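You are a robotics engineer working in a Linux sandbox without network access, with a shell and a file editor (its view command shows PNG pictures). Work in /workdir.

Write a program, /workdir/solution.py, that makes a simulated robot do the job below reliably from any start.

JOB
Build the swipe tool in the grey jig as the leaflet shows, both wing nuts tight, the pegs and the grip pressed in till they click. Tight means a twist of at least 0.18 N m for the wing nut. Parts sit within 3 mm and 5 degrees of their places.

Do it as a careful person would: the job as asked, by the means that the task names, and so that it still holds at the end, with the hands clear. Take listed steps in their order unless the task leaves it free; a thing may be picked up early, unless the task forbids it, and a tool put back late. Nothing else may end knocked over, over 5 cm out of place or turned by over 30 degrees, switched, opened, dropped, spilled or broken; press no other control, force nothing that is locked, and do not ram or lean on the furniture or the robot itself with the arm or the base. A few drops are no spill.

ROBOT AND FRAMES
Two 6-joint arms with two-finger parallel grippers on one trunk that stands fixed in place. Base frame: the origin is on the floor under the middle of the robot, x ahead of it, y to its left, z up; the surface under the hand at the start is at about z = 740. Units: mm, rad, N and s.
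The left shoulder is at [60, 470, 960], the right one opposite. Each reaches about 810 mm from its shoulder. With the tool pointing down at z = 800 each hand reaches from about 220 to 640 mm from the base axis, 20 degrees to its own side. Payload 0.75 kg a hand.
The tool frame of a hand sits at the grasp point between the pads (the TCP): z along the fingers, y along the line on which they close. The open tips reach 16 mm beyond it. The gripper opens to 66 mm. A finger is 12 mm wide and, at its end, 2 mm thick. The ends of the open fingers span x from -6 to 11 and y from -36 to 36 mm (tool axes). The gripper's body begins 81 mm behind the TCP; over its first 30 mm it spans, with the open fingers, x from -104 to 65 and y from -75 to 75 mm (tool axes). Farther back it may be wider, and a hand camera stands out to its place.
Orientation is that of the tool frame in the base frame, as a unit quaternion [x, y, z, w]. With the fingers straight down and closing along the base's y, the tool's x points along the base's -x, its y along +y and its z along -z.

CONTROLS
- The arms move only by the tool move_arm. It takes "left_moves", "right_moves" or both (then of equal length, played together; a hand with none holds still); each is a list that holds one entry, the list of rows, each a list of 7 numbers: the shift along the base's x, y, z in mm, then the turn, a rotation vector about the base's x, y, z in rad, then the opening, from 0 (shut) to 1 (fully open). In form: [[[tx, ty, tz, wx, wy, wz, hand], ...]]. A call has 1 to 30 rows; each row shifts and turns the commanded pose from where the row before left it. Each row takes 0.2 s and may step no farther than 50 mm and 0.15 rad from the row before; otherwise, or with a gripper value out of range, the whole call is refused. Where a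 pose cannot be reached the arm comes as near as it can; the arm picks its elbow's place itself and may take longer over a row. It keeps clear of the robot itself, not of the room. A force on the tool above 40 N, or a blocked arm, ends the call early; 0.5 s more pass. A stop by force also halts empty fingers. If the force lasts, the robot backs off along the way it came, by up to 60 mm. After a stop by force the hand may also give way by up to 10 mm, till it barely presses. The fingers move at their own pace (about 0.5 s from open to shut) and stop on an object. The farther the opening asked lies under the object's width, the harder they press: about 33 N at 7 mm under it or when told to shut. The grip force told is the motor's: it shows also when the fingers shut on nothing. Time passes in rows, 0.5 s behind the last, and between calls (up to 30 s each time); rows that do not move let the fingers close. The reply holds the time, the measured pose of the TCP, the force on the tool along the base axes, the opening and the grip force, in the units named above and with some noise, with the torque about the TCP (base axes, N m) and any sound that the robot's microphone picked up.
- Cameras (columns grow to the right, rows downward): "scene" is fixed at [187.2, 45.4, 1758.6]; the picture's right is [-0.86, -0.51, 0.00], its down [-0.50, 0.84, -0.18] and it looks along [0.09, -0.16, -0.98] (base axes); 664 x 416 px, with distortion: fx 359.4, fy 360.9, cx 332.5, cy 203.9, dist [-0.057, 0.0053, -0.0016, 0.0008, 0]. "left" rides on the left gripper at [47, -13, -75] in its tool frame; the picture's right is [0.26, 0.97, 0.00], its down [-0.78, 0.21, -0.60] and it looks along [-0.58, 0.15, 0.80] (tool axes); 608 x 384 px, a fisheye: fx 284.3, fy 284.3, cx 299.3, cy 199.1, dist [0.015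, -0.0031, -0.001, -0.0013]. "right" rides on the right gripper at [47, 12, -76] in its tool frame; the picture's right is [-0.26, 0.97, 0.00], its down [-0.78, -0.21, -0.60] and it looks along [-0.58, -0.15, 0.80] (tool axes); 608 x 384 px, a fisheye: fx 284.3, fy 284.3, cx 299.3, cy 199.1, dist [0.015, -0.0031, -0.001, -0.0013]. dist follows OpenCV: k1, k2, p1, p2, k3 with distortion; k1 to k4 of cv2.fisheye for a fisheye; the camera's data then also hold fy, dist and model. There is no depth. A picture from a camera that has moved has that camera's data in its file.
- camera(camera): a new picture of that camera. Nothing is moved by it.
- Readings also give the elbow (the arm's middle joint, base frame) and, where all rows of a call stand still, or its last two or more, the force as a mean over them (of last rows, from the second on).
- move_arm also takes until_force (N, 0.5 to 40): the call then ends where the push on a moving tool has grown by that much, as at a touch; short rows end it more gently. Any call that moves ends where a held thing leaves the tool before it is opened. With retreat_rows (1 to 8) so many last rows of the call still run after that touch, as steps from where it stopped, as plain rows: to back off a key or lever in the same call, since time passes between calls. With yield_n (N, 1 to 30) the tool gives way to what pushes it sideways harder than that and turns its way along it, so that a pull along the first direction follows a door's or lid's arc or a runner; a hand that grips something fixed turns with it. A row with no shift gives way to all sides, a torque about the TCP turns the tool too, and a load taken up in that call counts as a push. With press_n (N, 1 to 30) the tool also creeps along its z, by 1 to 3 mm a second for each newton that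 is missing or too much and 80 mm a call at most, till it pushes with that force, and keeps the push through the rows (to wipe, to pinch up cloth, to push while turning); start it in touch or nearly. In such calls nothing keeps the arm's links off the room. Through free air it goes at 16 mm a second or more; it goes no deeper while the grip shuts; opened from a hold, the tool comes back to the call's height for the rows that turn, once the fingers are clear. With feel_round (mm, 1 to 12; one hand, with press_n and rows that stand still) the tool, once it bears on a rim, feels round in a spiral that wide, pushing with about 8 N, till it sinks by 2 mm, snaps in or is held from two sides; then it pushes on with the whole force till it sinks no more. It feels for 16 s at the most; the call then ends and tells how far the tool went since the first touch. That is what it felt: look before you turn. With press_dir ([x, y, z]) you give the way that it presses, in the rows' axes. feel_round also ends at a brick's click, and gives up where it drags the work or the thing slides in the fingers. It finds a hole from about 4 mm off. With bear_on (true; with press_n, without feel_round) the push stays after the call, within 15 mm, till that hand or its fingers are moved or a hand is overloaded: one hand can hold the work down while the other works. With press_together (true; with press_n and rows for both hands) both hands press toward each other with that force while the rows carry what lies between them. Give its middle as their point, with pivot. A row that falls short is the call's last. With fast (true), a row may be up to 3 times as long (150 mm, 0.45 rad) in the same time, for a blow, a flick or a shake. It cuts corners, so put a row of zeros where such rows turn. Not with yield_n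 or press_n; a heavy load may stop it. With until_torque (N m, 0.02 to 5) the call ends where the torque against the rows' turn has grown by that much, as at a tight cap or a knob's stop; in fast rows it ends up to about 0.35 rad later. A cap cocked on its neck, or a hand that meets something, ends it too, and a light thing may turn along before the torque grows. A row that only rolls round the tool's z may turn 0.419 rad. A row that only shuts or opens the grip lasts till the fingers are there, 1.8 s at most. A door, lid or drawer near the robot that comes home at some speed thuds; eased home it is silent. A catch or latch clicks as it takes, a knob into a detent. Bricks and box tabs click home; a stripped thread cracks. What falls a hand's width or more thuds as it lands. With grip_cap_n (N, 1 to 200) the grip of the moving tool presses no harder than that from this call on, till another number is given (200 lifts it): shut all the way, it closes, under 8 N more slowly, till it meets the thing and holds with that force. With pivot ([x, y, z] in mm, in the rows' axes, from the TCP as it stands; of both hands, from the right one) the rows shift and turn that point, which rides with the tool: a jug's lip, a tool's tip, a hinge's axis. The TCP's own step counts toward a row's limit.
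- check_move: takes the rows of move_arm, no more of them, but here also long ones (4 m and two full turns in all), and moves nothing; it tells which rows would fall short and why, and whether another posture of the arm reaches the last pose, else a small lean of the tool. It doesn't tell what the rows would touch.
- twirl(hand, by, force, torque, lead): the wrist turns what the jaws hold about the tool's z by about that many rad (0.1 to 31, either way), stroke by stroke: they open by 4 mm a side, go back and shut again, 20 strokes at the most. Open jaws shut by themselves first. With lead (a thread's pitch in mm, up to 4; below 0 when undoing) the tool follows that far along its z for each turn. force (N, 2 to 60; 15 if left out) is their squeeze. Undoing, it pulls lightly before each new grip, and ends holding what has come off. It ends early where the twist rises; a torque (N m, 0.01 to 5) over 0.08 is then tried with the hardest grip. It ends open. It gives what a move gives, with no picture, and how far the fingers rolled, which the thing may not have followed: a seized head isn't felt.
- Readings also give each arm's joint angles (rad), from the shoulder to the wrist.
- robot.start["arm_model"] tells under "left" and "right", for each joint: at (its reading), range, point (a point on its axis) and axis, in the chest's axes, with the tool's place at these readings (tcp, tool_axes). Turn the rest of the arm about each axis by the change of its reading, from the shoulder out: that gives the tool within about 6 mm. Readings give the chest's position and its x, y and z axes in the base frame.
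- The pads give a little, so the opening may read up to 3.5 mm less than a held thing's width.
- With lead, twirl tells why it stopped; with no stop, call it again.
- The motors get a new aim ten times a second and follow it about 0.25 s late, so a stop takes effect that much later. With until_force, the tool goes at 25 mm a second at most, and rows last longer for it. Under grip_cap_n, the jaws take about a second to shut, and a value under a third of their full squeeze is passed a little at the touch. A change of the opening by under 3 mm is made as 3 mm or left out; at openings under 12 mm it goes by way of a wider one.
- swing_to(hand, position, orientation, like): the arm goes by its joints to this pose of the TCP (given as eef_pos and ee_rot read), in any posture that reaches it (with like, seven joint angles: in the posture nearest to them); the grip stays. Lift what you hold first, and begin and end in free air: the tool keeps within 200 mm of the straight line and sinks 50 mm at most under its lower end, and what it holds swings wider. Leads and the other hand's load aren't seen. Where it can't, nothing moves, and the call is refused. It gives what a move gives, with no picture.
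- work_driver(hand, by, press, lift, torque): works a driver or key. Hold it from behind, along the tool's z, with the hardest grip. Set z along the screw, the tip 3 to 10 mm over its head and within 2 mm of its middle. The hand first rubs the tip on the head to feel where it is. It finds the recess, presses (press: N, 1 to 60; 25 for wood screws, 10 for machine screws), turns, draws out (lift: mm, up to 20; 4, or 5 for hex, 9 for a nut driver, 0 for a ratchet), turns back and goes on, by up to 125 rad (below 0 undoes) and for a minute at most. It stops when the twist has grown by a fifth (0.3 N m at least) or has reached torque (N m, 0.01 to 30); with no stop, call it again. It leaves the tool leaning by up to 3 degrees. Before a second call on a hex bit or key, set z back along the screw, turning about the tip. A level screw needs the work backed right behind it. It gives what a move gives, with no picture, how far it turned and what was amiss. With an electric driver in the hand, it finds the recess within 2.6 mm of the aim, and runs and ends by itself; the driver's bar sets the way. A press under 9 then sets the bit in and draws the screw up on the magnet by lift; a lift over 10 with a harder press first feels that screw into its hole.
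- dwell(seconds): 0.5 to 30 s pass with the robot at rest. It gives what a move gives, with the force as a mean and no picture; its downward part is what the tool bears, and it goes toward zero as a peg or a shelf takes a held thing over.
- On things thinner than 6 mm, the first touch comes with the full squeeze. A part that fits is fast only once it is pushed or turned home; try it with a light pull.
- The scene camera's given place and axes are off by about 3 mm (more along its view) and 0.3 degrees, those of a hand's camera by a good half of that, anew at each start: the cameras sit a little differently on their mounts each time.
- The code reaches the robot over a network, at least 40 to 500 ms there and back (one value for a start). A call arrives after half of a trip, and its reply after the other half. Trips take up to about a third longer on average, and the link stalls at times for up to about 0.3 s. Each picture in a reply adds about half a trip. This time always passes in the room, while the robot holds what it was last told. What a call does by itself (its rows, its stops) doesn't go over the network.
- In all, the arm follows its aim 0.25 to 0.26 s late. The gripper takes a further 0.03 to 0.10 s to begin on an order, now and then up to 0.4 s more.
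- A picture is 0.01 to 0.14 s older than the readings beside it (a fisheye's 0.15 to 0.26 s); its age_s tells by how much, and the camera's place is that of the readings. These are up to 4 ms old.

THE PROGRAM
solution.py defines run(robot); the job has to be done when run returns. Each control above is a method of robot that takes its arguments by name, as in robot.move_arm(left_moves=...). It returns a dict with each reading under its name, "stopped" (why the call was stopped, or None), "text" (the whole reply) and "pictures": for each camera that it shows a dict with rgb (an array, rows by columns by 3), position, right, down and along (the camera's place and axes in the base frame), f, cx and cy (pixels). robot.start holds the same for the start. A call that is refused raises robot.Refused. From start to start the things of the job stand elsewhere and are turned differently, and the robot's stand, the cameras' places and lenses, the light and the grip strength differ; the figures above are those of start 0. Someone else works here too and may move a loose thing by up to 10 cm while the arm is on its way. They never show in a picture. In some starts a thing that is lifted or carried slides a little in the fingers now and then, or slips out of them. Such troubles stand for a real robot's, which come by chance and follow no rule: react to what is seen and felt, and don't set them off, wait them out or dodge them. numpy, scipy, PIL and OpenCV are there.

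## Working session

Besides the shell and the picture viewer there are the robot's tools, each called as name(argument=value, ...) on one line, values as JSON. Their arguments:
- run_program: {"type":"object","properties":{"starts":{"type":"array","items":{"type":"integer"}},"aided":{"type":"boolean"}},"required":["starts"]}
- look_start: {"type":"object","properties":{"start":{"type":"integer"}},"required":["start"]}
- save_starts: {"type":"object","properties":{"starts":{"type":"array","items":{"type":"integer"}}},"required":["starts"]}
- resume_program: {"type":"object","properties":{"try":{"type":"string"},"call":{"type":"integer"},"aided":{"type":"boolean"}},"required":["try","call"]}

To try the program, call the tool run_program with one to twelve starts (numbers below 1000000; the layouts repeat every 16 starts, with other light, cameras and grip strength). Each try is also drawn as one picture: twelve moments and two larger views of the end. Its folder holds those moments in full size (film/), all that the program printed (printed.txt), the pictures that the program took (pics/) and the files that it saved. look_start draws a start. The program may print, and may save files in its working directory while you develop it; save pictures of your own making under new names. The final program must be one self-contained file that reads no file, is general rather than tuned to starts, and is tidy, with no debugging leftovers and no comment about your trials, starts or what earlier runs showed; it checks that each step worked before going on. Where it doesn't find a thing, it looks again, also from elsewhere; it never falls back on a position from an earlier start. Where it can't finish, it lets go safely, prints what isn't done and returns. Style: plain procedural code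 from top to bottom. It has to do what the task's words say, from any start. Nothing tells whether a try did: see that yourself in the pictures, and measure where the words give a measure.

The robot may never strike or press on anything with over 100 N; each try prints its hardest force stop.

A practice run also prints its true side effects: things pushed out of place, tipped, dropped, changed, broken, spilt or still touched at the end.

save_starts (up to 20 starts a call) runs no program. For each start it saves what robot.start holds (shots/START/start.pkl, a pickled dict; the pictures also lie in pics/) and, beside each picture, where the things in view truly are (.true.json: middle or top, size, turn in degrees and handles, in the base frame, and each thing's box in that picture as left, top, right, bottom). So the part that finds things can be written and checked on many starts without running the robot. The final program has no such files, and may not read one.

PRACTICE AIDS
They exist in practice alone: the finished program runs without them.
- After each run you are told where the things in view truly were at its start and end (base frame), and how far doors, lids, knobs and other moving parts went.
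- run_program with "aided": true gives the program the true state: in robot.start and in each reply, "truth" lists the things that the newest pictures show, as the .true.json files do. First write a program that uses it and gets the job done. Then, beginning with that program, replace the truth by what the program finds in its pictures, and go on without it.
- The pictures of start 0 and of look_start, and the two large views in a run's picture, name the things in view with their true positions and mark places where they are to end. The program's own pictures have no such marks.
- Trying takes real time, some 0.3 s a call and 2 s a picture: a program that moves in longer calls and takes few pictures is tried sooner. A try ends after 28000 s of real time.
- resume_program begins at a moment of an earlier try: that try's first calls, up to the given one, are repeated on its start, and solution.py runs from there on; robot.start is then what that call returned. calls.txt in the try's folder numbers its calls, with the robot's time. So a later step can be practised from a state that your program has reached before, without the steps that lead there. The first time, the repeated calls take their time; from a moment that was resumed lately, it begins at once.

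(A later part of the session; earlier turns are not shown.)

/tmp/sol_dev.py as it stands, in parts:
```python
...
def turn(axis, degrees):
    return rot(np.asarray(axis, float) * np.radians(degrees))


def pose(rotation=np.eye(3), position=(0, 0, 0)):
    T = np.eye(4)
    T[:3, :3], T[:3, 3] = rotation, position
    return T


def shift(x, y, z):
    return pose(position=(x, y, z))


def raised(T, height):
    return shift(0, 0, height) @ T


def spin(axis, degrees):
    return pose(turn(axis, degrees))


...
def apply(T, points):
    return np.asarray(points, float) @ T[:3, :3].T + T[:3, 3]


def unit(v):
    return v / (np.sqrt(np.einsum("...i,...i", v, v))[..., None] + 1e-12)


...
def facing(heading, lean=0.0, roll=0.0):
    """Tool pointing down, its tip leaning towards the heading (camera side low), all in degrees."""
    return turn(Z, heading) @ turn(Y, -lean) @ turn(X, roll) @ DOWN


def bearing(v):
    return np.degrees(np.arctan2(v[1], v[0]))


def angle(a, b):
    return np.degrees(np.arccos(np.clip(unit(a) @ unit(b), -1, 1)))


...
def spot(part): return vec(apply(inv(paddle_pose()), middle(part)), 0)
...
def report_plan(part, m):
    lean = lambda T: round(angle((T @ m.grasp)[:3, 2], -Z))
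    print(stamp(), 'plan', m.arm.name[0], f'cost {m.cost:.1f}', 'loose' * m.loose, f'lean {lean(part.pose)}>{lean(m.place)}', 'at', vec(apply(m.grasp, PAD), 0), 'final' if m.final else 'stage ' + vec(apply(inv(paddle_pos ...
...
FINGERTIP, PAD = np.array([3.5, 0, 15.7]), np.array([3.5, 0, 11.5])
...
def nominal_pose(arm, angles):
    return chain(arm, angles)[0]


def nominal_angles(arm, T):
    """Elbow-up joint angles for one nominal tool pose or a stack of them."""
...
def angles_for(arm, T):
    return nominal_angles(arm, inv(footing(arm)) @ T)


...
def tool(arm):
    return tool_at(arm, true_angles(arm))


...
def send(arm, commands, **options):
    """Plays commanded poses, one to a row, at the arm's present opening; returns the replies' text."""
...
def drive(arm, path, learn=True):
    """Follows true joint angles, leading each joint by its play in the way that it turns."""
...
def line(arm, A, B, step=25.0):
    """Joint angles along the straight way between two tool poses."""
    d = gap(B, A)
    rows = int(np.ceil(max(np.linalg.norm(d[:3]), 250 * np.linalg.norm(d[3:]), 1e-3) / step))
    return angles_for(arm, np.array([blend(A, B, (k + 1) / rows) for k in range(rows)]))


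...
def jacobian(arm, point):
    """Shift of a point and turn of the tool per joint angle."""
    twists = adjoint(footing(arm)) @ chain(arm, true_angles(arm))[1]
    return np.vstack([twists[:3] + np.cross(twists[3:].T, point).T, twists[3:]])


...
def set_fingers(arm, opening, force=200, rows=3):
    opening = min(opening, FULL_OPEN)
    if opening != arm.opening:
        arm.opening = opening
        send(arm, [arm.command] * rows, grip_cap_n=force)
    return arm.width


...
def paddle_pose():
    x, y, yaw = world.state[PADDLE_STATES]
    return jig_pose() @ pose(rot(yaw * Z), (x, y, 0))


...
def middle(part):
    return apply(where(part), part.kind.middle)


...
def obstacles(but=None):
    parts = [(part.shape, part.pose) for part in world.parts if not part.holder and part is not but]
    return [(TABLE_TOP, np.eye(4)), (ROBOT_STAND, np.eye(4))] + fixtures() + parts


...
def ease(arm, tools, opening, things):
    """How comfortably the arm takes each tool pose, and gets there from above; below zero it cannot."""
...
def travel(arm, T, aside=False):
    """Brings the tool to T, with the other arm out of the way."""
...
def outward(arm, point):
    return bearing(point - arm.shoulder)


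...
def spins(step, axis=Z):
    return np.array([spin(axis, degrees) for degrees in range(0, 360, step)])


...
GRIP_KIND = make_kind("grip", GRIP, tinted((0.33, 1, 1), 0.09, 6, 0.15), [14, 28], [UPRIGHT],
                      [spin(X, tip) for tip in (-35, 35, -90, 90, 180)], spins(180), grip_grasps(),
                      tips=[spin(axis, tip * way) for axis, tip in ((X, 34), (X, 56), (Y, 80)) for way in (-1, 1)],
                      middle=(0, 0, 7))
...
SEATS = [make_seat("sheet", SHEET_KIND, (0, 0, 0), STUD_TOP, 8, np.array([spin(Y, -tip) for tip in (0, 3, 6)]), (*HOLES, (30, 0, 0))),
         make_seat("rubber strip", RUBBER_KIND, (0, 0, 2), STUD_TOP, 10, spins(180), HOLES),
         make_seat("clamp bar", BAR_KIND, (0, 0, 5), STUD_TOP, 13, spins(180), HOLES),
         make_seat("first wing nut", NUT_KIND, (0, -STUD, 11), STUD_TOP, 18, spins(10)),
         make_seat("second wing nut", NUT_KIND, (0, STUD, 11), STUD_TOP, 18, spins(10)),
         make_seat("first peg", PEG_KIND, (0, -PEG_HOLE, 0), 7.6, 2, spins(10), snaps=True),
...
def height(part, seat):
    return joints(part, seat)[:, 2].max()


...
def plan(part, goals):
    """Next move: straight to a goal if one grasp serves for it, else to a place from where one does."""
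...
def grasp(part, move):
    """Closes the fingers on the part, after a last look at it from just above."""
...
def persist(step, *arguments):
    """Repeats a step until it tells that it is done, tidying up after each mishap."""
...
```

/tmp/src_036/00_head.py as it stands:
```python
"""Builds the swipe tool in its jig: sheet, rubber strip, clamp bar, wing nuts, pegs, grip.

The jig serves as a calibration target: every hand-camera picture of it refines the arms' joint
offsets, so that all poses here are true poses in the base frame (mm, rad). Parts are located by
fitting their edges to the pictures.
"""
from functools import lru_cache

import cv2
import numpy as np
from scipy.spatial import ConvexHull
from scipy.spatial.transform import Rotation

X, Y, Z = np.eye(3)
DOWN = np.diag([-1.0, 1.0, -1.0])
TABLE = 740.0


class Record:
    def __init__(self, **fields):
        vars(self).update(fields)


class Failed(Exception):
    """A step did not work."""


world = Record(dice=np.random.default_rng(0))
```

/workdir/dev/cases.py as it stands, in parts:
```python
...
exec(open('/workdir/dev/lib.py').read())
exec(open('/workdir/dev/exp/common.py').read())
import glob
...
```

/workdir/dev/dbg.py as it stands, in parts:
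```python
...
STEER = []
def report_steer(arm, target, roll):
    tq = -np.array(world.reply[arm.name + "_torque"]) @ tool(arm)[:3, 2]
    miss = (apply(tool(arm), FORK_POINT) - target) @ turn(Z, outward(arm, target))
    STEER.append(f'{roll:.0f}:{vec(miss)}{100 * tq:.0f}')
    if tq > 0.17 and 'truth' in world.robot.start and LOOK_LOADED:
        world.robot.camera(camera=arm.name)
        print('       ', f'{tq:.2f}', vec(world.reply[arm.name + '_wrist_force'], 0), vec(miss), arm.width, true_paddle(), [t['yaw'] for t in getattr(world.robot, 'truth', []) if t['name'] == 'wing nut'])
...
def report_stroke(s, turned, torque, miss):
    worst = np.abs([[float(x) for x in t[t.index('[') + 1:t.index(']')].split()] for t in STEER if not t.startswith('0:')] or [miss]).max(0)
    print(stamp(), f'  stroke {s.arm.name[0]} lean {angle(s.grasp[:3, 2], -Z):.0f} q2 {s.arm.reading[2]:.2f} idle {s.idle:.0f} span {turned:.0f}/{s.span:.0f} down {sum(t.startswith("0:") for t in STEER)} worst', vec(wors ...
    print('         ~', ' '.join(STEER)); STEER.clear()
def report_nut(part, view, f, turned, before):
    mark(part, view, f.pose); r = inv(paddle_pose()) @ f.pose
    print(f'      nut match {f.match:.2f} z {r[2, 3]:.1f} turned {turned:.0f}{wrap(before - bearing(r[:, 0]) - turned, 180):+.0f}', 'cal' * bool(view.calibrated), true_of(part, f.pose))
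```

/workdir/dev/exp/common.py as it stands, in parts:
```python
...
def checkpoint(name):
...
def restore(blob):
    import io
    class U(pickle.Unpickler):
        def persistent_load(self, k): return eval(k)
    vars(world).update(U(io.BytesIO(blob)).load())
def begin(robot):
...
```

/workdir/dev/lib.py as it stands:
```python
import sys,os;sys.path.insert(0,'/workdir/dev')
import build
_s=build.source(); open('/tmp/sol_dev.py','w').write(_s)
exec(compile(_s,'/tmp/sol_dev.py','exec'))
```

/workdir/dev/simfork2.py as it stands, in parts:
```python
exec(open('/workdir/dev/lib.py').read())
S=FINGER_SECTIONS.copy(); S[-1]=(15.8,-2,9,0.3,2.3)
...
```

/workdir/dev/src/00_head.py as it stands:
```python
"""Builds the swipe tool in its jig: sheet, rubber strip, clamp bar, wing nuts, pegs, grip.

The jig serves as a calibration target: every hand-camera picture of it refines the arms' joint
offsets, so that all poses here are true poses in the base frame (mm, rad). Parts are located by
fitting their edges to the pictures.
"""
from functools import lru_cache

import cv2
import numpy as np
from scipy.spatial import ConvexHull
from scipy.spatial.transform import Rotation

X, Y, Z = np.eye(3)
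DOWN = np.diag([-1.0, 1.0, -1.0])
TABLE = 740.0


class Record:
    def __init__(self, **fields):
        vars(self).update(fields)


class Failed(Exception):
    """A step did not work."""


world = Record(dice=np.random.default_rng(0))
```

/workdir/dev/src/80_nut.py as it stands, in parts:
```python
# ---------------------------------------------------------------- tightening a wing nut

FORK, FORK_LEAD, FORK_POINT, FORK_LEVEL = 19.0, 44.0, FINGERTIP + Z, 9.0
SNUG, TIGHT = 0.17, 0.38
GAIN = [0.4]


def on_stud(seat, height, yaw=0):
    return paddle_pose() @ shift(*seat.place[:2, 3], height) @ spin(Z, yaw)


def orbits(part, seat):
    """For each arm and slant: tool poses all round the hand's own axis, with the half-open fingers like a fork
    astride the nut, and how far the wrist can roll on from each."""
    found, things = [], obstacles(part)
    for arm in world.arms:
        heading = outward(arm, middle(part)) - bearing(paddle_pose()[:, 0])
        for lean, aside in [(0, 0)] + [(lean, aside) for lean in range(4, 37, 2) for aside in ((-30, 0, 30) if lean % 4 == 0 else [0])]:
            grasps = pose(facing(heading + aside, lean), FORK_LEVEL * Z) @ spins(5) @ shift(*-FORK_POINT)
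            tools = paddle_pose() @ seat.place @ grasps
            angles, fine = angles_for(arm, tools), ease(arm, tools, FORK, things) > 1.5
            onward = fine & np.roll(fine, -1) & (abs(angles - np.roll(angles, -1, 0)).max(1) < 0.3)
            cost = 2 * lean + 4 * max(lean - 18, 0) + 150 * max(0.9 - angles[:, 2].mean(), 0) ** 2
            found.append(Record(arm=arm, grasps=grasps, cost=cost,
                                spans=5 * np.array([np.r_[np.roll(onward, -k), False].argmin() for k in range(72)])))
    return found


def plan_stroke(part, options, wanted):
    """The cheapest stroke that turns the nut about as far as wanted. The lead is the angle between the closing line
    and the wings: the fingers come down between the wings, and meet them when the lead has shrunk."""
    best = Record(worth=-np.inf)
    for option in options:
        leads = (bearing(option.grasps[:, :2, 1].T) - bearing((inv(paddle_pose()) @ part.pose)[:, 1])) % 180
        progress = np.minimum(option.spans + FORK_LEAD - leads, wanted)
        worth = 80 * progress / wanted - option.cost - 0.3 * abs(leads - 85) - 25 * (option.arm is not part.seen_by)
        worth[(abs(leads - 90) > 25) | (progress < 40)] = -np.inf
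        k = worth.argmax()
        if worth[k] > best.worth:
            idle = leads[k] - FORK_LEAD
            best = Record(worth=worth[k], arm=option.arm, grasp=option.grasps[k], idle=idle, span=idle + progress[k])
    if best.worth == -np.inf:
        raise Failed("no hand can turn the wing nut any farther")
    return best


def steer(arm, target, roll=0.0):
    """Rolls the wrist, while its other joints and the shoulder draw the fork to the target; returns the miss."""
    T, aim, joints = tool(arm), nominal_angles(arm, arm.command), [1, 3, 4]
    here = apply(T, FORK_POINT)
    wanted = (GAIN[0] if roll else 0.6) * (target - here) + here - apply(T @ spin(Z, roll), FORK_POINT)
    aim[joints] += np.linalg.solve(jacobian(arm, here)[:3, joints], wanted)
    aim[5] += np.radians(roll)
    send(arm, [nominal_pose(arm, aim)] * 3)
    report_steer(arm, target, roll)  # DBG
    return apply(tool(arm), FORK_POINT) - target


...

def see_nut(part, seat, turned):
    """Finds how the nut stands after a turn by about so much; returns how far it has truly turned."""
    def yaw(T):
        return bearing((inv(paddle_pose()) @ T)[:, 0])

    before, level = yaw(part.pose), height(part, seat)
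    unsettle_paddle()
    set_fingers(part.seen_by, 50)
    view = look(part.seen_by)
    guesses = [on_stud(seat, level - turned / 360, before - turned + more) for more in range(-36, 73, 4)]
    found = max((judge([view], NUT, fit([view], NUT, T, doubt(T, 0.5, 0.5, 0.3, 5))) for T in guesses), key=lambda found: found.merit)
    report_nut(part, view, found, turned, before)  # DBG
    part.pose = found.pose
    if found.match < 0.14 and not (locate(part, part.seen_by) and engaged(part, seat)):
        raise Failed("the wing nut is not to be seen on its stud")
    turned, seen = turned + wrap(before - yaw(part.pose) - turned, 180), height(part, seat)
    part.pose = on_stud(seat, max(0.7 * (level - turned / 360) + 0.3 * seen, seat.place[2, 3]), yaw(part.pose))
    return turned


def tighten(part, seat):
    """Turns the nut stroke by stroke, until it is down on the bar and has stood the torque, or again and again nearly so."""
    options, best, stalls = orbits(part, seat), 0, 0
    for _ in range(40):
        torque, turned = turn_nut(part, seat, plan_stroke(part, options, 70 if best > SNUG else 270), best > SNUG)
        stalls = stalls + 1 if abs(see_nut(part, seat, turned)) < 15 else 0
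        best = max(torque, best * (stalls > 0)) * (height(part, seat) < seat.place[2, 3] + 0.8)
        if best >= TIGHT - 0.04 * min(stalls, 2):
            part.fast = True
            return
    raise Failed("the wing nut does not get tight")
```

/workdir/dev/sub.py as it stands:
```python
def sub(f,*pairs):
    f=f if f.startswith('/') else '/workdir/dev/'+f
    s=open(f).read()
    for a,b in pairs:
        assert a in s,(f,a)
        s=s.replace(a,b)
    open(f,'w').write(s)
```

```bash
cd /workdir/dev; cp /tmp/src_036/80_nut.py /tmp/80_old.py 2>/dev/null || ls /tmp/src_036; python3 - <<'E'
s=open('src/80_nut.py').read()
a=s.index('def see_nut')
head='''# ---------------------------------------------------------------- tightening a wing nut

FORK_WIDE, FORK, FORK_NARROW = 24.5, 21.0, 17.8
FORK_LEAD, FORK_POINT = 44.0, FINGERTIP + Z
SNUG, TIGHT = 0.17, 0.38


def on_stud(seat, height, yaw=0):
    return paddle_pose() @ shift(*seat.place[:2, 3], height) @ spin(Z, yaw)


def fork_pose(R):
    """Tool pose of orientation R that has the half-open fingers like a fork astride a nut at the origin.
    A leaning fork sits lower and farther on, so that both fingers still meet the wings."""
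    slant = R[:, 2] * (1, 1, 0)
    point = slant * (4.7 + 3.2 * (R[:, 0] @ unit(slant)) ** 2) + (9 - 4.3 * np.linalg.norm(slant)) * Z
    return pose(R, point - R @ FORK_POINT)


def orbits(part, seat):
    """For each arm and slant: fork poses all round the hand's own axis, and how far the wrist can roll on from each."""
    found, things = [], obstacles(part)
    for arm in world.arms:
        heading = outward(arm, middle(part)) - bearing(paddle_pose()[:, 0])
        for lean, aside in [(0, 0)] + [(lean, aside) for lean in range(4, 37, 4) for aside in (-30, 0, 30)]:
            grasps = np.array([fork_pose(facing(heading + aside, lean) @ roll[:3, :3]) for roll in spins(5)])
            tools = paddle_pose() @ raised(seat.place, 4) @ grasps
            angles, fine = angles_for(arm, tools), ease(arm, tools, FORK, things) > 1.5
            onward = fine & np.roll(fine, -1) & (abs(angles - np.roll(angles, -1, 0)).max(1) < 0.3)
            found.append(Record(arm=arm, grasps=grasps, cost=2 * lean + 150 * max(0.9 - angles[:, 2].mean(), 0) ** 2,
                                spans=5 * np.array([np.r_[np.roll(onward, -k), False].argmin() for k in range(72)])))
    return found


'''
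mid=s[s.index('def plan_stroke'):s.index('def steer')]
rest='''def steer(arm, joints, gain, target, roll=0.0, onward=0.0):
    """Rolls the wrist, while the joints draw the fork to a target that moves onward; returns the miss."""
    T, aim, count = tool(arm), nominal_angles(arm, arm.command), len(joints)
    here = apply(T, FORK_POINT)
    wanted = gain * (target - here) + onward + here - apply(T @ spin(Z, roll), FORK_POINT)
    aim[joints] += np.linalg.solve(jacobian(arm, here)[:count, joints], wanted[:count])
    aim[5] += np.radians(roll)
    send(arm, [nominal_pose(arm, aim)] * 3)
    report_steer(arm, target + onward, roll)  # DBG
    return apply(tool(arm), FORK_POINT) - target - onward


def set_fork(arm, T):
    """Brings the fork down to T; returns the miss. The shoulder is left to its friction, which keeps the height."""
    set_fingers(arm, FORK_WIDE)
    travel(arm, raised(T, 28))
    drive(arm, line(arm, tool(arm), raised(T, 16), 5), learn=False)
    for step in range(7):
        miss = steer(arm, [1, 3, 4], 0.6, apply(T, FORK_POINT))
        if miss[2] < 1.2 or step > 1 and miss[2] > 6:
            break
    arm.opening = FORK
    send(arm, [nominal_pose(arm, nominal_angles(arm, arm.command) - arm.play * (0, 0.5, 0, 0, 0, 0))])
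    return miss


def turn_nut(part, seat, stroke, snug):
    """One stroke, cut short when the nut is tight or the fork strays or slips; returns the highest torque and the
    nut's expected turn."""
    def target(roll):
        return apply(base @ fork_pose(stroke.grasp[:3, :3] @ turn(Z, roll)), FORK_POINT)

    arm, base, turned, torque, peak = stroke.arm, on_stud(seat, height(part, seat)), 0, 0, 0
    miss = set_fork(arm, base @ stroke.grasp)
    with suppress(Failed):
        while turned < stroke.span and torque < TIGHT and np.linalg.norm(miss) < 7 and torque > peak - 0.13 - (peak < 0.25):
            arm.opening, step = (FORK_NARROW, 12) if snug or peak > SNUG else (FORK, 20)
            step = min(step, stroke.span - turned)
            miss = steer(arm, [3, 4], 0.4, target(turned), step, target(turned + step) - target(turned))
            turned, torque = turned + step, -np.array(world.reply[arm.name + "_torque"]) @ tool(arm)[:3, 2]
            peak = max(peak, torque)
    report_stroke(stroke, turned, torque, miss)  # DBG
    set_fingers(arm, FORK + 8)
    send(arm, [arm.command @ spin(Z, -15)])
    drive(arm, line(arm, tool(arm), tool(arm) @ shift(0, 0, -30), 10), learn=False)
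    part.seen_by = arm
    return peak, max(turned - stroke.idle, 0)


'''
open('src/80_nut.py','w').write(head+mid+rest+s[a:])
E
cat > /tmp/ed.py <<'E'
from sub import sub
sub('src/00_head.py',("from functools","from contextlib import suppress\nfrom functools"))
sub('dbg.py',("""    print('         ~', ' '.join(STEER)); STEER.clear()
""","""    print('         ~', ' '.join(STEER)); STEER.clear()
    if PROBE_TORQUE and torque > 0.15:
        arm, out = s.arm, []
        for rows in (1, 1, 1, 3, 3, 6, 6, 12):
            send(arm, [arm.command] * rows); out.append(f"{rows}:{-np.array(world.reply[arm.name + '_torque']) @ tool(arm)[:3, 2]:.2f}/{1000 * (nominal_angles(arm, arm.command) - arm.reading)[5]:.0f}")
        print('      probe', *out)
PROBE_TORQUE = False
"""))
E
PYTHONPATH=. python3 /tmp/ed.py
cat > exp/e24.py <<'E'
PROBE_TORQUE = True
@guarded
def run(robot):
    begin(robot)
    seat = [s for s in SEATS if not any(p.seat is s for p in world.parts)][0]
    for part in world.parts: part.dangle, part.slid = 0, False
    persist(fill, seat); checkpoint('nut')
E
grep -n "checkpoint\|== .*nut" ../runs/036_start82/debug.txt | sed -n 8,40p
```

```text
60:== checkpoint c282 call 282 t=717.1 cpu=109
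74:== checkpoint c321 call 321 t=795.5 cpu=111
77:== checkpoint s1 call 329 t=813.2 cpu=112
78:== checkpoint c329 call 329 t=813.2 cpu=112
88:== checkpoint c358 call 358 t=879.0 cpu=116
102:== checkpoint c397 call 397 t=963.2 cpu=120
105:== checkpoint s2 call 405 t=981.0 cpu=121
106:== checkpoint c405 call 405 t=981.0 cpu=121
108:#411 v131 == first wing nut [-168 -291 -14] loose  
115:== checkpoint c432 call 432 t=1050.3 cpu=125
117:#440 v135 == first wing nut [-75 -61 -0] loose  
129:== checkpoint c468 call 468 t=1118.1 cpu=128
131:#475 v143 == first wing nut [-0 -36 26] engaged h 16.8 
171:== checkpoint c768 call 768 t=1666.5 cpu=140
173:#775 v159 == first wing nut [0 -36 20] engaged h 10.5 fast
174:== checkpoint s3 call 775 t=1677.6 cpu=143
175:== checkpoint c775 call 775 t=1677.6 cpu=143
177:#838 v189 == second wing nut [-150 -146 -12] loose  
189:== checkpoint c879 call 879 t=1887.5 cpu=173
191:#886 v197 == second wing nut [-0 36 26] engaged h 16.7 
313:== checkpoint c1657 call 1657 t=3236.5 cpu=200
317:#1664 v240 == second wing nut [-0 36 22] engaged h 12.5 
393:== checkpoint c2081 call 2081 t=3943.0 cpu=223
397:#2088 v273 == second wing nut [-0 36 20] engaged h 10.8 fast
398:== checkpoint s4 call 2088 t=3958.1 cpu=226
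399:== checkpoint c2088 call 2088 t=3958.1 cpu=226
411:== checkpoint c2120 call 2120 t=4025.1 cpu=232
434:== checkpoint c2166 call 2166 t=4107.7 cpu=237
439:== checkpoint s5 call 2173 t=4126.6 cpu=240
440:== checkpoint c2173 call 2173 t=4126.6 cpu=240
464:== checkpoint c2218 call 2218 t=4216.2 cpu=245
476:== checkpoint c2277 call 2277 t=4358.2 cpu=269
501:== checkpoint c2331 call 2331 t=4471.7 cpu=273
```

```bash
cd /workdir/dev; cat > /tmp/ed.py <<'E'
from sub import sub
sub('src/80_nut.py',("""        while turned < stroke.span and torque < TIGHT and np.linalg.norm(miss) < 7 and torque > peak - 0.13 - (peak < 0.25):
""","""        while turned < stroke.span and np.linalg.norm(miss) < 7 and (peak < 0.25 or peak - 0.13 < torque < TIGHT):
"""))
E
PYTHONPATH=. python3 /tmp/ed.py; python3 build.py e24 036_start91 c416
```

```text
resume 036_start91 call 416
2163 lines
```

resume_program(try="036_start91", call=416, aided=true)

```text
start 91: the program ran to its end; ended at 1610 s after 424 calls; force stops 0; side effects: none; picture: runs/041_start91/film.png
truly, at the start (base frame, mm): swipe sheet middle [450.0, 316.0, 761.0], turned 14.0 degrees; rubber strip middle [465.0, 258.0, 761.0], turned 14.0 degrees; clamp bar middle [477.0, 207.0, 763.0], turned 14.0 degrees; wing nut middle [633.0, -50.0, 747.0], turned 141.0 degrees; wing nut middle [335.0, -67.0, 747.0], turned 7.0 degrees; guide peg middle [577.0, -292.0, 747.0], turned 63.0 degrees; guide peg middle [406.0, -315.0, 747.0], turned 101.0 degrees; teal grip middle [445.0, -299.0, 753.0], turned -2.0 degrees; strip rest middle [462.0, 268.0, 750.0], turned -76.0 degrees; swipe paddle middle [477.0, 25.0, 768.0], turned -90.0 degrees; parts block middle [490.0, -190.0, 750.0], turned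 -90.0 degrees
truly, at the end (base frame, mm): swipe sheet middle [561.0, 25.0, 762.0], turned -91.0 degrees; rubber strip middle [545.0, 25.0, 764.0], turned -91.0 degrees; clamp bar middle [545.0, 25.0, 769.0], turned -91.0 degrees; wing nut middle [545.0, -11.0, 781.0], turned 79.0 degrees; wing nut middle [335.0, -67.0, 747.0], turned 7.0 degrees; guide peg middle [577.0, -292.0, 747.0], turned 63.0 degrees; teal grip middle [445.0, -299.0, 753.0], turned -2.0 degrees; swipe paddle middle [477.0, 25.0, 768.0], turned -90.0 degrees; parts block middle [490.0, -190.0, 750.0], turned -90.0 degrees; leaflet middle [815.0, 14.0, 873.0], turned -104.0 degrees; strip rest middle [462.0, 268.0, 750.0], turned -76.0 degrees
```

```bash
cd /workdir/runs; cat $(ls -d 0*_start91 | tail -1)/debug.txt | grep -v '^         ~' | cut -c1-220
```

```text
== checkpoint c416 call 416 t=953.2 cpu=1
#423 v2 locate wing nut r [-0 -36 27] n 3 belief 2.27 (0.27 5.0 0.87) moved [1 0 -2] tilt 1 true[-0 -0 1] tilt 0
#423 v2 == first wing nut [0 -36 25] engaged h 16.5 
#441 v2   stroke r lean 28 q2 0.69 idle 43 span 230/230 down 2 worst [1.5 1.5 2.9] tq 8 -2 -6 -5 -3 -1 -7 12 8 15 11 -3
      nut match 0.17 z 15.8 turned 187-1 cal true[-1 -0 0] tilt 0
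#465 v3   stroke r lean 28 q2 0.69 idle 39 span 220/220 down 3 worst [1.1 2.6 1.8] tq 8 -6 -4 14 -3 9 6 -1 5 12 -1
      nut match 0.17 z 15.4 turned 181-1 cal true[-1 1 1] tilt 0
#489 v4   stroke r lean 28 q2 0.67 idle 39 span 220/220 down 3 worst [1.3 2.3 3.1] tq -10 5 -2 3 -1 -3 10 2 12 11 16
      probe 1:0.14/13 1:0.12/17 1:0.17/14 3:0.13/14 3:0.12/14 6:0.13/14 6:0.15/14 12:0.13/14
      nut match 0.18 z 14.9 turned 181-1 cal true[-1 1 0] tilt 0
#522 v5   stroke r lean 28 q2 0.68 idle 39 span 220/220 down 4 worst [1.6 3.1 1.7] tq -6 9 11 -2 -5 8 -1 15 8 12 5
      nut match 0.26 z 14.3 turned 181+26 cal true[-1 1 1] tilt 0
#544 v6   stroke r lean 28 q2 0.68 idle 41 span 195/195 down 2 worst [1.1 2.3 1.9] tq -8 -8 7 -7 -3 12 16 13 8 16
      probe 1:0.14/20 1:0.15/20 1:0.12/20 3:0.17/20 3:0.16/20 6:0.17/16 6:0.15/21 12:0.13/21
      nut match 0.19 z 13.9 turned 154-3 cal true[-1 -0 0] tilt 0
#577 v7   stroke r lean 28 q2 0.69 idle 43 span 225/225 down 3 worst [1.6 1.7 1.2] tq 1 5 1 16 -7 11 3 -4 14 1 15 7
      nut match 0.23 z 13.3 turned 182+1 cal true[-1 1 1] tilt 0
#603 v8   stroke r lean 28 q2 0.69 idle 41 span 220/220 down 5 worst [1.5 0.9 1.7] tq -10 -3 -4 6 -1 13 2 -5 -9 13 -4
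      nut match 0.21 z 12.7 turned 179+2 cal true[-1 1 0] tilt 0
#628 v9   stroke r lean 28 q2 0.69 idle 42 span 220/220 down 3 worst [1.1 1.7 2.5] tq 11 -8 -5 -4 -3 -2 2 14 14 19 26 18
      probe 1:0.19/19 1:0.16/18 1:0.17/18 3:0.16/19 3:0.16/19 6:0.15/17 6:0.14/17 12:0.14/17
      nut match 0.24 z 12.3 turned 178+7 cal true[-1 1 1] tilt 0
#661 v10   stroke r lean 28 q2 0.68 idle 42 span 215/215 down 3 worst [1.1 1.1 1.1] tq 9 16 0 -4 -4 7 -1 17 8 20 6 18
      probe 1:0.13/6 1:0.13/7 1:0.14/7 3:0.12/7 3:0.11/10 6:0.13/9 6:0.11/9 12:0.13/9
      nut match 0.23 z 11.8 turned 173+10 cal true[-1 1 0] tilt 0
#691 v11   stroke r lean 28 q2 0.69 idle 40 span 110/110 down 2 worst [0.8 0.5 2.0] tq -4 3 -5 -4 -6 -8 8 8 4 15
      probe 1:0.15/4 1:0.14/5 1:0.16/5 3:0.14/5 3:0.13/5 6:0.17/5 6:0.13/5 12:0.14/5
      nut match 0.20 z 11.7 turned 70-6 cal true[-1 0 0] tilt 0
#728 v12   stroke r lean 28 q2 0.72 idle 39 span 216/309 down 3 worst [2.8 5.4 6.3] tq 15 9 17 10 0 15 -1 12 -10 -6 -6 -4 3 -6 -5 9
      nut match 0.25 z 11.2 turned 177-64 cal true[-1 0 1] tilt 0
#750 v13   stroke r lean 28 q2 0.69 idle 42 span 112/112 down 3 worst [0.6 0.6 0.6] tq -7 -1 5 -2 -4 11 13 10 -3 -2
      nut match 0.18 z 11.1 turned 70-4 cal true[-1 -0 1] tilt 0
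#771 v14   stroke r lean 28 q2 0.72 idle 42 span 160/312 down 3 worst [3.2 5.5 3.8] tq 1 8 -7 9 -4 -3 4 2
      nut match 0.24 z 10.8 turned 118-11 cal true[-0 -0 0] tilt 0
#793 v15   stroke r lean 28 q2 0.69 idle 40 span 220/220 down 2 worst [1.3 1.6 3.4] tq -8 -5 -5 8 1 10 6 4 12 16 32
      probe 1:0.32/25 1:0.33/26 1:0.26/19 3:0.30/23 3:0.24/18 6:0.21/19 6:0.25/19 12:0.23/19
      nut match 0.20 z 10.6 turned 180-4 cal true[-1 1 0] tilt 0
#820 v16   stroke r lean 28 q2 0.70 idle 41 span 84/111 down 2 worst [1.0 1.6 3.1] tq -0 -5 11 -1 -5 8 52
      probe 1:0.47/48 1:0.45/46 1:0.42/42 3:0.37/36 3:0.44/32 6:0.38/30 6:0.40/25 12:0.33/21
      nut match 0.19 z 10.7 turned 43-5 cal true[-0 0 0] tilt 0
== checkpoint c833 call 833 t=1600.2 cpu=13
#840 v20 locate wing nut r [-0 -36 20] n 3 belief 1.62 (0.19 3.2 0.68) moved [0 -1 -0] tilt 2 true[-0 1 0] tilt 0
#840 v20 == first wing nut [0 -36 20] engaged h 10.8 fast
== checkpoint nut call 840 t=1610.3 cpu=16
```

```bash
cd /workdir/dev; cat > /tmp/ed.py <<'E'
from sub import sub
sub('src/80_nut.py',
("SNUG, TIGHT = 0.17, 0.38","SNUG, TIGHT = 0.21, 0.38"),
("""            arm.opening, step = (FORK_NARROW, 12) if snug or peak > SNUG else (FORK, 20)
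            step = min(step, stroke.span - turned)
""","""            arm.opening, step = (FORK_NARROW, 8) if snug or peak > SNUG else (FORK, 20)
            step = min(max(step, min(stroke.idle - 10 - turned, 20)), stroke.span - turned)
"""),
("""    options, best, stalls = orbits(part, seat), 0, 0
    for _ in range(40):
        torque, turned = turn_nut(part, seat, plan_stroke(part, options, 70 if best > SNUG else 270), best > SNUG)
        stalls = stalls + 1 if abs(see_nut(part, seat, turned)) < 15 else 0
        best = max(torque, best * (stalls > 0)) * (height(part, seat) < seat.place[2, 3] + 0.8)
        if best >= TIGHT - 0.04 * min(stalls, 2):
""","""    def is_down():
        return height(part, seat) < seat.place[2, 3] + 0.8

    options, best, stalls = orbits(part, seat), SNUG * is_down(), 0
    for _ in range(40):
        torque, turned = turn_nut(part, seat, plan_stroke(part, options, 70 if best >= SNUG else 270), best >= SNUG)
        stalls = stalls + 1 if abs(see_nut(part, seat, turned)) < 15 else 0
        best = max(torque, best * (stalls > 0)) * is_down()
        if best >= TIGHT - 0.02 * min(stalls, 2):
"""))
E
PYTHONPATH=. python3 /tmp/ed.py; ls ../runs/036_start82/cp_c2[3-9]*; cat > /tmp/t.py <<'E'
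exec(open('/workdir/dev/lib.py').read()); exec(open('/workdir/dev/exp/common.py').read())
import glob
world.robot=Record(calls=0)
for f in sorted(glob.glob('/workdir/runs/036_start82/cp_c2[3-6]*.pkl')):
    restore(open(f,'rb').read()); world.misses=[]
    part=[p for p in world.parts if p.kind is GRIP_KIND]
    if not part: continue
    part=part[0]; t=time.time()
    print(f[-12:],spot(part),'tilt',round(angle(part.pose[:3,2],Z)),end=' ')
    try:
        m=plan(part,paddle_pose()@SEATS[-1].goals); report_plan(part,m); print('     place tilt',round(angle(m.place[:3,2],Z)),'width',m.width,round(time.time()-t,1))
    except Failed as e: print(e)
E
python3 /tmp/t.py
```

```text
../runs/036_start82/cp_c2331.pkl
../runs/036_start82/cp_c2339.pkl
../runs/036_start82/cp_c2360.pkl
../runs/036_start82/cp_c2389.pkl
../runs/036_start82/cp_c2450.pkl
../runs/036_start82/cp_c246.pkl
../runs/036_start82/cp_c2478.pkl
../runs/036_start82/cp_c2505.pkl
../runs/036_start82/cp_c253.pkl
../runs/036_start82/cp_c2533.pkl
../runs/036_start82/cp_c2566.pkl
../runs/036_start82/cp_c2595.pkl
../runs/036_start82/cp_c2623.pkl
../runs/036_start82/cp_c2650.pkl
../runs/036_start82/cp_c2665.pkl
../runs/036_start82/cp_c2690.pkl
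../runs/036_start82/cp_c2715.pkl
../runs/036_start82/cp_c2742.pkl
../runs/036_start82/cp_c2769.pkl
../runs/036_start82/cp_c2795.pkl
../runs/036_start82/cp_c282.pkl
../runs/036_start82/cp_c2820.pkl
../runs/036_start82/cp_c2835.pkl
../runs/036_start82/cp_c2865.pkl
../runs/036_start82/cp_c2892.pkl
../runs/036_start82/cp_c2920.pkl
../runs/036_start82/cp_c2935.pkl
../runs/036_start82/cp_c2951.pkl
cp_c2331.pkl [23 -147 -8] tilt 35 #0 v-1 plan r cost 18.8 loose lean 20>20 at [-4 -5 16] stage [-100 -62 5]
     place tilt 34 width 41.307640422816895 1.6
cp_c2339.pkl [23 -147 -8] tilt 35 #0 v-1 plan r cost 18.8 loose lean 20>20 at [-4 -5 16] stage [-100 -62 5]
     place tilt 34 width 41.307640422816895 1.7
cp_c2360.pkl [23 -147 -8] tilt 36 #0 v-1 plan r cost 19.0 loose lean 20>20 at [-4 -5 16] stage [-100 -62 5]
     place tilt 34 width 41.216816885888946 1.3
cp_c2389.pkl [-97 -57 15] tilt 2 #0 v-1 plan r cost 1.1  lean 11>10 at [0 0 8] final
     place tilt 0 width 26 0.0
cp_c2450.pkl [-101 -62 8] tilt 88 #0 v-1 plan r cost 8.9  lean 6>34 at [0 0 7] stage [-100 -62 4]
     place tilt 56 width 14 2.1
/cp_c246.pkl [23 -147 -8] tilt 35 #0 v-1 plan r cost 18.8 loose lean 20>20 at [-4 -5 16] stage [-100 -62 5]
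     place tilt 34 width 41.307640422816895 1.4
cp_c2478.pkl [-101 -62 8] tilt 88 #0 v-1 plan r cost 8.9  lean 6>34 at [0 0 7] stage [-100 -62 4]
     place tilt 56 width 14 1.8
cp_c2505.pkl [-101 -62 8] tilt 89 #0 v-1 plan r cost 8.8  lean 6>34 at [0 0 7] stage [-100 -63 4]
     place tilt 56 width 14 1.8
/cp_c253.pkl [23 -147 -8] tilt 35 #0 v-1 plan r cost 18.8 loose lean 20>20 at [-4 -5 16] stage [-100 -62 5]
     place tilt 34 width 41.307640422816895 1.2
cp_c2533.pkl [-100 -62 8] tilt 89 #0 v-1 plan r cost 8.8  lean 6>34 at [0 0 7] stage [-100 -62 4]
     place tilt 56 width 14 1.8
cp_c2566.pkl [-99 -63 6] tilt 89 #0 v-1 plan r cost 8.8  lean 6>34 at [0 0 7] stage [-100 -63 4]
     place tilt 56 width 14 1.7
cp_c2595.pkl [-101 -63 3] tilt 89 #0 v-1 plan r cost 8.8  lean 1>34 at [0 0 7] stage [-100 -63 4]
     place tilt 56 width 14 1.3
cp_c2623.pkl [-100 -62 4] tilt 90 #0 v-1 plan r cost 8.8  lean 0>34 at [0 -0 7] stage [-100 -63 4]
     place tilt 56 width 14 1.5
cp_c2650.pkl [-101 -63 4] tilt 90 #0 v-1 plan r cost 8.8  lean 0>34 at [0 -0 7] stage [-100 -63 4]
     place tilt 56 width 14 1.5
cp_c2665.pkl [-101 -64 4] tilt 90 #0 v-1 plan r cost 8.8  lean 0>34 at [0 -0 7] stage [-100 -63 4]
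     place tilt 56 width 14 1.3
cp_c2690.pkl [-100 -61 3] tilt 91 #0 v-1 plan r cost 8.8  lean 1>34 at [0 -0 7] stage [-100 -63 4]
     place tilt 56 width 14 1.1
```

```bash
cd /workdir/dev; python3 build.py full; rm -rf /tmp/src_042; cp -r src /tmp/src_042; df -h /workdir | tail -1
```

```text
2177 lines
/dev/vda        252G  6.2G   75G   8% /
```

run_program(starts=[97,98,100,106], aided=true)

```text
start 97: the program ran to its end; ended at 3180 s after 1398 calls; force stops 0; side effects: none; picture: runs/042_start97/film.png
truly, at the start (base frame, mm): swipe sheet middle [386.0, 344.0, 761.0], turned 4.0 degrees; rubber strip middle [390.0, 284.0, 761.0], turned 4.0 degrees; clamp bar middle [393.0, 231.0, 763.0], turned 4.0 degrees; wing nut middle [588.0, -126.0, 747.0], turned 88.0 degrees; wing nut middle [334.0, -65.0, 761.0], turned -140.0 degrees; guide peg middle [470.0, -172.0, 747.0], turned -7.0 degrees; guide peg middle [444.0, -266.0, 747.0], turned 3.0 degrees; teal grip middle [574.0, -204.0, 751.0], turned 112.0 degrees; parts block middle [368.0, -133.0, 750.0], turned -106.0 degrees; swipe paddle middle [428.0, 75.0, 768.0], turned -90.0 degrees; strip rest middle [389.0, 294.0, 750.0], turned -86.0 degrees
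truly, at the end (base frame, mm): swipe sheet middle [512.0, 75.0, 762.0], turned -90.0 degrees; rubber strip middle [495.0, 76.0, 764.0], turned 90.0 degrees; clamp bar middle [495.0, 75.0, 769.0], turned 91.0 degrees; wing nut middle [495.0, 40.0, 781.0], turned 36.0 degrees; wing nut middle [495.0, 112.0, 781.0], turned -159.0 degrees; guide peg middle [496.0, -6.0, 769.0], turned -144.0 degrees; guide peg middle [496.0, 158.0, 769.0], turned 72.0 degrees; teal grip middle [405.0, 75.0, 764.0], turned 90.0 degrees; teal t-shirt middle [453.0, -570.0, 770.0], its own corners (two of the hem, then the upper outer ends) [[376.0, -549.0, 742.0], [442.0, -599.0, 745.0], [441.0, -656.0, 741.0], [398.0, -481.0, 741.0]], the middle of its top edge [552.0, -595.0, 749.0], 17% lying open; strip rest middle [389.0, 294.0, 750.0], turned -86.0 degrees; parts block middle [368.0, -133.0, 750.0], turned -106.0 degrees
built 3164.8 calls 1393 views 242 cpu 221

start 98: the program ran to its end; ended at 5517 s after 2628 calls; force stops 3, the hardest at 40 N; side effects: swipe paddle was pushed out of place; picture: runs/042_start98/film.png
truly, at the start (base frame, mm): swipe sheet middle [478.0, 206.0, 761.0], turned -4.0 degrees; rubber strip middle [474.0, 146.0, 761.0], turned -4.0 degrees; clamp bar middle [471.0, 93.0, 763.0], turned -4.0 degrees; wing nut middle [397.0, -281.0, 747.0], turned 126.0 degrees; wing nut middle [427.0, -366.0, 747.0], turned -127.0 degrees; guide peg middle [468.0, -418.0, 747.0], turned 151.0 degrees; guide peg middle [688.0, -291.0, 747.0], turned 89.0 degrees; teal grip middle [618.0, -224.0, 750.0], turned -87.0 degrees; strip rest middle [475.0, 156.0, 750.0], turned -94.0 degrees; parts block middle [588.0, -302.0, 750.0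], turned -87.0 degrees; swipe paddle middle [528.0, -75.0, 768.0], turned -90.0 degrees
truly, at the end (base frame, mm): swipe sheet middle [645.0, 108.0, 750.0], turned 1.0 degrees; rubber strip middle [645.0, 93.0, 752.0], turned 1.0 degrees; clamp bar middle [644.0, 93.0, 757.0], turned -179.0 degrees; wing nut middle [680.0, 94.0, 769.0], turned 152.0 degrees; wing nut middle [608.0, 93.0, 769.0], turned -76.0 degrees; guide peg middle [562.0, 92.0, 761.0], turned -76.0 degrees; guide peg middle [588.0, -1.0, 759.0], turned 171.0 degrees; teal grip middle [619.0, -229.0, 750.0], turned -87.0 degrees; parts block middle [590.0, -303.0, 750.0], turned -87.0 degrees; strip rest middle [476.0, 157.0, 750.0], turned -93.0 degrees; teal t-shirt middle [554.0, -720.0, 770.0], its own corners (two of the hem, then the upper outer ends) [[476.0, -699.0, 742.0], [543.0, -749.0, 745.0], [541.0, -806.0, 741.0], [499.0, -631.0, 741.0]], the middle of its top edge [652.0, -745.0, 749.0], 17% lying open
GIVEN UP second peg a peg is nowhere to be seen

start 100: the program ran to its end; ended at 3379 s after 1522 calls; force stops 0; side effects: none; picture: runs/042_start100/film.png
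truly, at the start (base frame, mm): swipe sheet middle [473.0, 213.0, 761.0], turned -11.0 degrees; rubber strip middle [461.0, 154.0, 761.0], turned -11.0 degrees; clamp bar middle [451.0, 102.0, 763.0], turned -11.0 degrees; wing nut middle [597.0, -378.0, 747.0], turned 159.0 degrees; wing nut middle [349.0, -184.0, 747.0], turned 88.0 degrees; guide peg middle [618.0, -266.0, 747.0], turned -73.0 degrees; guide peg middle [627.0, -308.0, 747.0], turned -156.0 degrees; teal grip middle [339.0, -362.0, 751.0], turned 162.0 degrees; strip rest middle [463.0, 164.0, 750.0], turned -101.0 degrees; parts block middle [490.0, -290.0, 750.0], turned -90.0 degrees; swipe paddle middle [478.0, -75.0, 768.0], turned -90.0 degrees
truly, at the end (base frame, mm): swipe sheet middle [561.0, -75.0, 762.0], turned -90.0 degrees; rubber strip middle [545.0, -75.0, 764.0], turned -90.0 degrees; clamp bar middle [545.0, -75.0, 769.0], turned 90.0 degrees; wing nut middle [546.0, -38.0, 781.0], turned 123.0 degrees; wing nut middle [546.0, -110.0, 781.0], turned 92.0 degrees; guide peg middle [546.0, -156.0, 769.0], turned -118.0 degrees; guide peg middle [546.0, 8.0, 769.0], turned 133.0 degrees; teal grip middle [456.0, -74.0, 764.0], turned -90.0 degrees; parts block middle [490.0, -290.0, 750.0], turned -90.0 degrees; teal t-shirt middle [504.0, -720.0, 770.0], its own corners (two of the hem, then the upper outer ends) [[426.0, -699.0, 742.0], [493.0, -749.0, 745.0], [491.0, -806.0, 741.0], [449.0, -631.0, 741.0]], the middle of its top edge [602.0, -745.0, 749.0], 17% lying open; strip rest middle [463.0, 164.0, 750.0], turned -101.0 degrees
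built 3362.5 calls 1517 views 260 cpu 215

start 106: the program ran to its end; ended at 920 s after 348 calls; force stops 0; side effects: none; picture: runs/042_start106/film.png
truly, at the start (base frame, mm): swipe sheet middle [449.0, 306.0, 761.0], turned 13.0 degrees; rubber strip middle [463.0, 248.0, 761.0], turned 13.0 degrees; clamp bar middle [475.0, 197.0, 763.0], turned 13.0 degrees; wing nut middle [489.0, -275.0, 747.0], turned -20.0 degrees; wing nut middle [424.0, -119.0, 749.0], turned 114.0 degrees; guide peg middle [523.0, -97.0, 747.0], turned -99.0 degrees; guide peg middle [605.0, -61.0, 747.0], turned -159.0 degrees; teal grip middle [332.0, -151.0, 751.0], turned -118.0 degrees; strip rest middle [460.0, 258.0, 750.0], turned -77.0 degrees; swipe paddle middle [478.0, 25.0, 768.0], turned -90.0 degrees; parts block middle [490.0, -190.0, 750.0], turned -90.0 degrees
truly, at the end (base frame, mm): swipe sheet middle [615.0, 13.0, 741.0], turned -94.0 degrees; rubber strip middle [463.0, 248.0, 761.0], turned 13.0 degrees; clamp bar middle [475.0, 197.0, 763.0], turned 13.0 degrees; wing nut middle [424.0, -119.0, 749.0], turned 114.0 degrees; guide peg middle [523.0, -97.0, 747.0], turned -99.0 degrees; guide peg middle [481.0, -41.0, 759.0], turned -76.0 degrees; teal grip middle [332.0, -151.0, 751.0], turned -118.0 degrees; teal t-shirt middle [503.0, -620.0, 770.0], its own corners (two of the hem, then the upper outer ends) [[426.0, -599.0, 742.0], [492.0, -649.0, 745.0], [491.0, -706.0, 741.0], [448.0, -531.0, 741.0]], the middle of its top edge [602.0, -645.0, 749.0], 17% lying open; strip rest middle [460.0, 258.0, 750.0], turned -77.0 degrees; parts block middle [490.0, -190.0, 750.0], turned -90.0 degrees
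GIVEN UP sheet no hand can take the sheet where it lies
```

```bash
cd /workdir/runs; grep -v '^         ~\|push ' 042_start106/debug.txt | cut -c1-190
```

```text
#91 v42 locate sheet l [-97 282 1] n 3 belief 2.70 (0.37 8.1 0.87) moved [0 0 -1] tilt 1 true[-0 -1 -0] tilt 0
#97 v45 locate rubber strip l [-83 223 1] n 3 belief 3.02 (0.36 7.7 0.92) moved [0 0 -0] tilt 1 true[-0 -0 -1] tilt 0
#103 v48 locate clamp bar l [-70 172 2] n 3 belief 2.76 (0.33 8.2 0.90) moved [0 0 -0] tilt 0 true[-1 0 0] tilt 0
#110 v51 locate grip r [-212 -178 -9] n 3 belief 2.65 (0.32 6.3 0.94) moved [-1 2 2] tilt 2 true[-0 -0 1] tilt 0
#116 v54 locate wing nut r [-56 -300 -14] n 3 belief 1.63 (0.20 3.9 0.68) moved [0 -0 -1] tilt 91 true[0 -1 1] tilt 90
#123 v57 locate wing nut l [165 167 7] n 3 belief 0.42 (0.05 1.0 0.37) moved [-1 -0 -1] tilt 84 true[-288 -308 -18] tilt 79
#130 v60 locate wing nut r [-23 -121 -9] n 3 belief 0.63 (0.08 1.5 0.43) moved [-1 -1 -1] tilt 8 true[-98 -22 -3] tilt 79
#137 v63 locate wing nut l [-141 196 2] n 3 belief 0.47 (0.07 1.3 0.36) moved [3 -6 4] tilt 88 true[13 -334 -18] tilt 79
#144 v66 locate wing nut r [-119 -144 -13] n 3 belief 1.64 (0.22 4.1 0.68) moved [-2 0 1] tilt 83 true[-0 -0 0] tilt 79
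#150 v69 locate peg r [-18 -122 -16] n 3 belief 1.75 (0.21 3.4 0.74) moved [-1 0 1] tilt 90 true[-0 -0 0] tilt 90
#156 v72 locate peg r [56 -88 -14] n 3 belief 1.52 (0.21 2.9 0.85) moved [3 1 0] tilt 89 true[-1 0 0] tilt 90
== checkpoint stock call 156 t=482.6 cpu=98
== checkpoint c156 call 156 t=482.6 cpu=98
#162 v75 locate peg r [58 -87 -14] n 3 belief 1.38 (0.19 2.6 0.85) moved [-0 -0 0] tilt 90 true[-1 0 0] tilt 90
#168 v78 locate peg r [58 -87 -14] n 6 belief 1.38 (0.19 3.7 0.79) moved [0 -0 -0] tilt 90 true[-1 0 0] tilt 90
#168 v78 plan r cost 3.0  lean 25>25 at [0 0 14] final
#173 v79   hover share 0.95 match 0.27  [-0.3 -0.2 -0.2 -0.0 -0.0 -0.6] true[-1 0 1] tilt 90
   at grasp [ 0.13 -0.47  0.4   0.18  0.08 -0.31]
   width 12.4 of 14
#179 v80   hand 0.91 0.27 2.0  [0.9 -0.1 0.3 0.0 -0.4 0.0] cal true[-0 0 1] tilt 90
     felt [-0.0 -0.0 0.0 0.3 -0.2 -0.0]
   put [ 1.38  0.03 -0.48  0.08 -0.11  0.03]
== checkpoint c191 call 191 t=562.1 cpu=104
== checkpoint c191 call 191 t=562.1 cpu=104
#199 v83 locate sheet l [-96 282 0] n 3 belief 2.38 (0.36 7.8 0.82) moved [0 0 -0] tilt 1 true[-0 -1 0] tilt 0
#199 v83 == sheet [-96 282 -0] loose  
#199 v83 plan l cost 2.8  lean 45>45 at [16 1 2] final
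#204 v84   hover share 0.92 match 0.34  [-0.6 -0.8 -0.2 -0.6 -0.6 0.2] true[0 0 0] tilt 0
   at grasp [-0.88 -0.44 -0.97  0.06  0.15  0.28]
   width 55.4 of 56.0
#209 v85   hand 0.88 0.30 4.0  [0.5 -0.1 -0.5 -0.2 -0.0 -0.1] cal true[0 1 0] tilt 0
#213 v86   hand 0.87 0.31 4.0  [1.0 0.0 -0.1 -0.1 -0.6 -0.1] cal true[-1 -0 -1] tilt 1
#216 v87   hand 0.85 0.32 4.2  [0.5 -0.0 -0.2 -0.1 -0.2 0.0] cal true[-1 0 -0] tilt 0
#220 v87   over (0, 0) err 0.4 [-0.3 0.1 27.1] tilt 0.1 yaw 0.0 F [-19 12 5] true[-0 -0 -0] tilt 1
     felt [1.6 0.0 -0.0 1.1 -0.0 0.3 -0.0 -0.2 0.1 0.2]
Trying again: stopped in row 7 (left hand): the held thing left the tool.
== checkpoint c236 call 236 t=674.7 cpu=107
#244 v90 locate sheet l [14 -2 47] n 3 belief 0.10 (0.09 2.0 0.17) moved [-1 2 -2] tilt 1 true[57 -13 -65] tilt 0
#271 v102 locate sheet l [70 -12 -20] n 3 belief 2.36 (0.30 6.5 0.81) moved [0 0 -0] tilt 0 true[-0 -0 -0] tilt 0
#271 v102 == sheet [70 -12 -20] loose  
Trying again: no hand can take the sheet where it lies.
== checkpoint c274 call 274 t=768.2 cpu=117
#280 v105 locate sheet l [70 -12 -20] n 3 belief 2.29 (0.29 6.3 0.80) moved [0 -0 -0] tilt 1 true[-1 -0 -0] tilt 0
#280 v105 == sheet [70 -12 -20] loose  
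Trying again: no hand can take the sheet where it lies.
== checkpoint c283 call 283 t=786.0 cpu=118
#289 v108 locate sheet l [70 -12 -20] n 3 belief 2.40 (0.30 6.5 0.82) moved [-0 -0 0] tilt 0 true[-0 -0 -0] tilt 0
#289 v108 == sheet [70 -12 -20] loose  
Trying again: no hand can take the sheet where it lies.
== checkpoint c292 call 292 t=803.7 cpu=119
#298 v111 locate sheet l [70 -12 -20] n 3 belief 2.33 (0.30 6.5 0.81) moved [0 -0 0] tilt 0 true[-0 -0 -0] tilt 0
#298 v111 == sheet [70 -12 -20] loose  
Trying again: no hand can take the sheet where it lies.
== checkpoint c301 call 301 t=821.6 cpu=121
#307 v114 locate sheet l [70 -12 -20] n 3 belief 2.21 (0.30 6.4 0.79) moved [-0 -0 0] tilt 0 true[-0 -0 -0] tilt 0
#307 v114 == sheet [70 -12 -20] loose  
Trying again: no hand can take the sheet where it lies.
== checkpoint c310 call 310 t=840.6 cpu=122
#316 v117 locate sheet l [70 -12 -20] n 3 belief 2.35 (0.30 6.5 0.81) moved [0 0 -0] tilt 0 true[-1 -0 0] tilt 0
#316 v117 == sheet [70 -12 -20] loose  
Trying again: no hand can take the sheet where it lies.
== checkpoint c319 call 319 t=858.5 cpu=124
#325 v120 locate sheet l [70 -12 -20] n 3 belief 2.17 (0.30 6.5 0.78) moved [-0 0 -0] tilt 0 true[-1 -0 0] tilt 0
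#325 v120 == sheet [70 -12 -20] loose  
Trying again: no hand can take the sheet where it lies.
== checkpoint c328 call 328 t=876.4 cpu=125
#334 v123 locate sheet l [70 -12 -20] n 3 belief 2.06 (0.29 6.4 0.76) moved [-0 0 0] tilt 0 true[-0 -1 -0] tilt 0
#334 v123 == sheet [70 -12 -20] loose  
Trying again: no hand can take the sheet where it lies.
== checkpoint c337 call 337 t=894.1 cpu=127
#343 v126 locate sheet l [70 -12 -20] n 3 belief 1.97 (0.30 6.5 0.74) moved [0 -0 -0] tilt 1 true[-1 -0 0] tilt 0
#343 v126 == sheet [70 -12 -20] loose  
```

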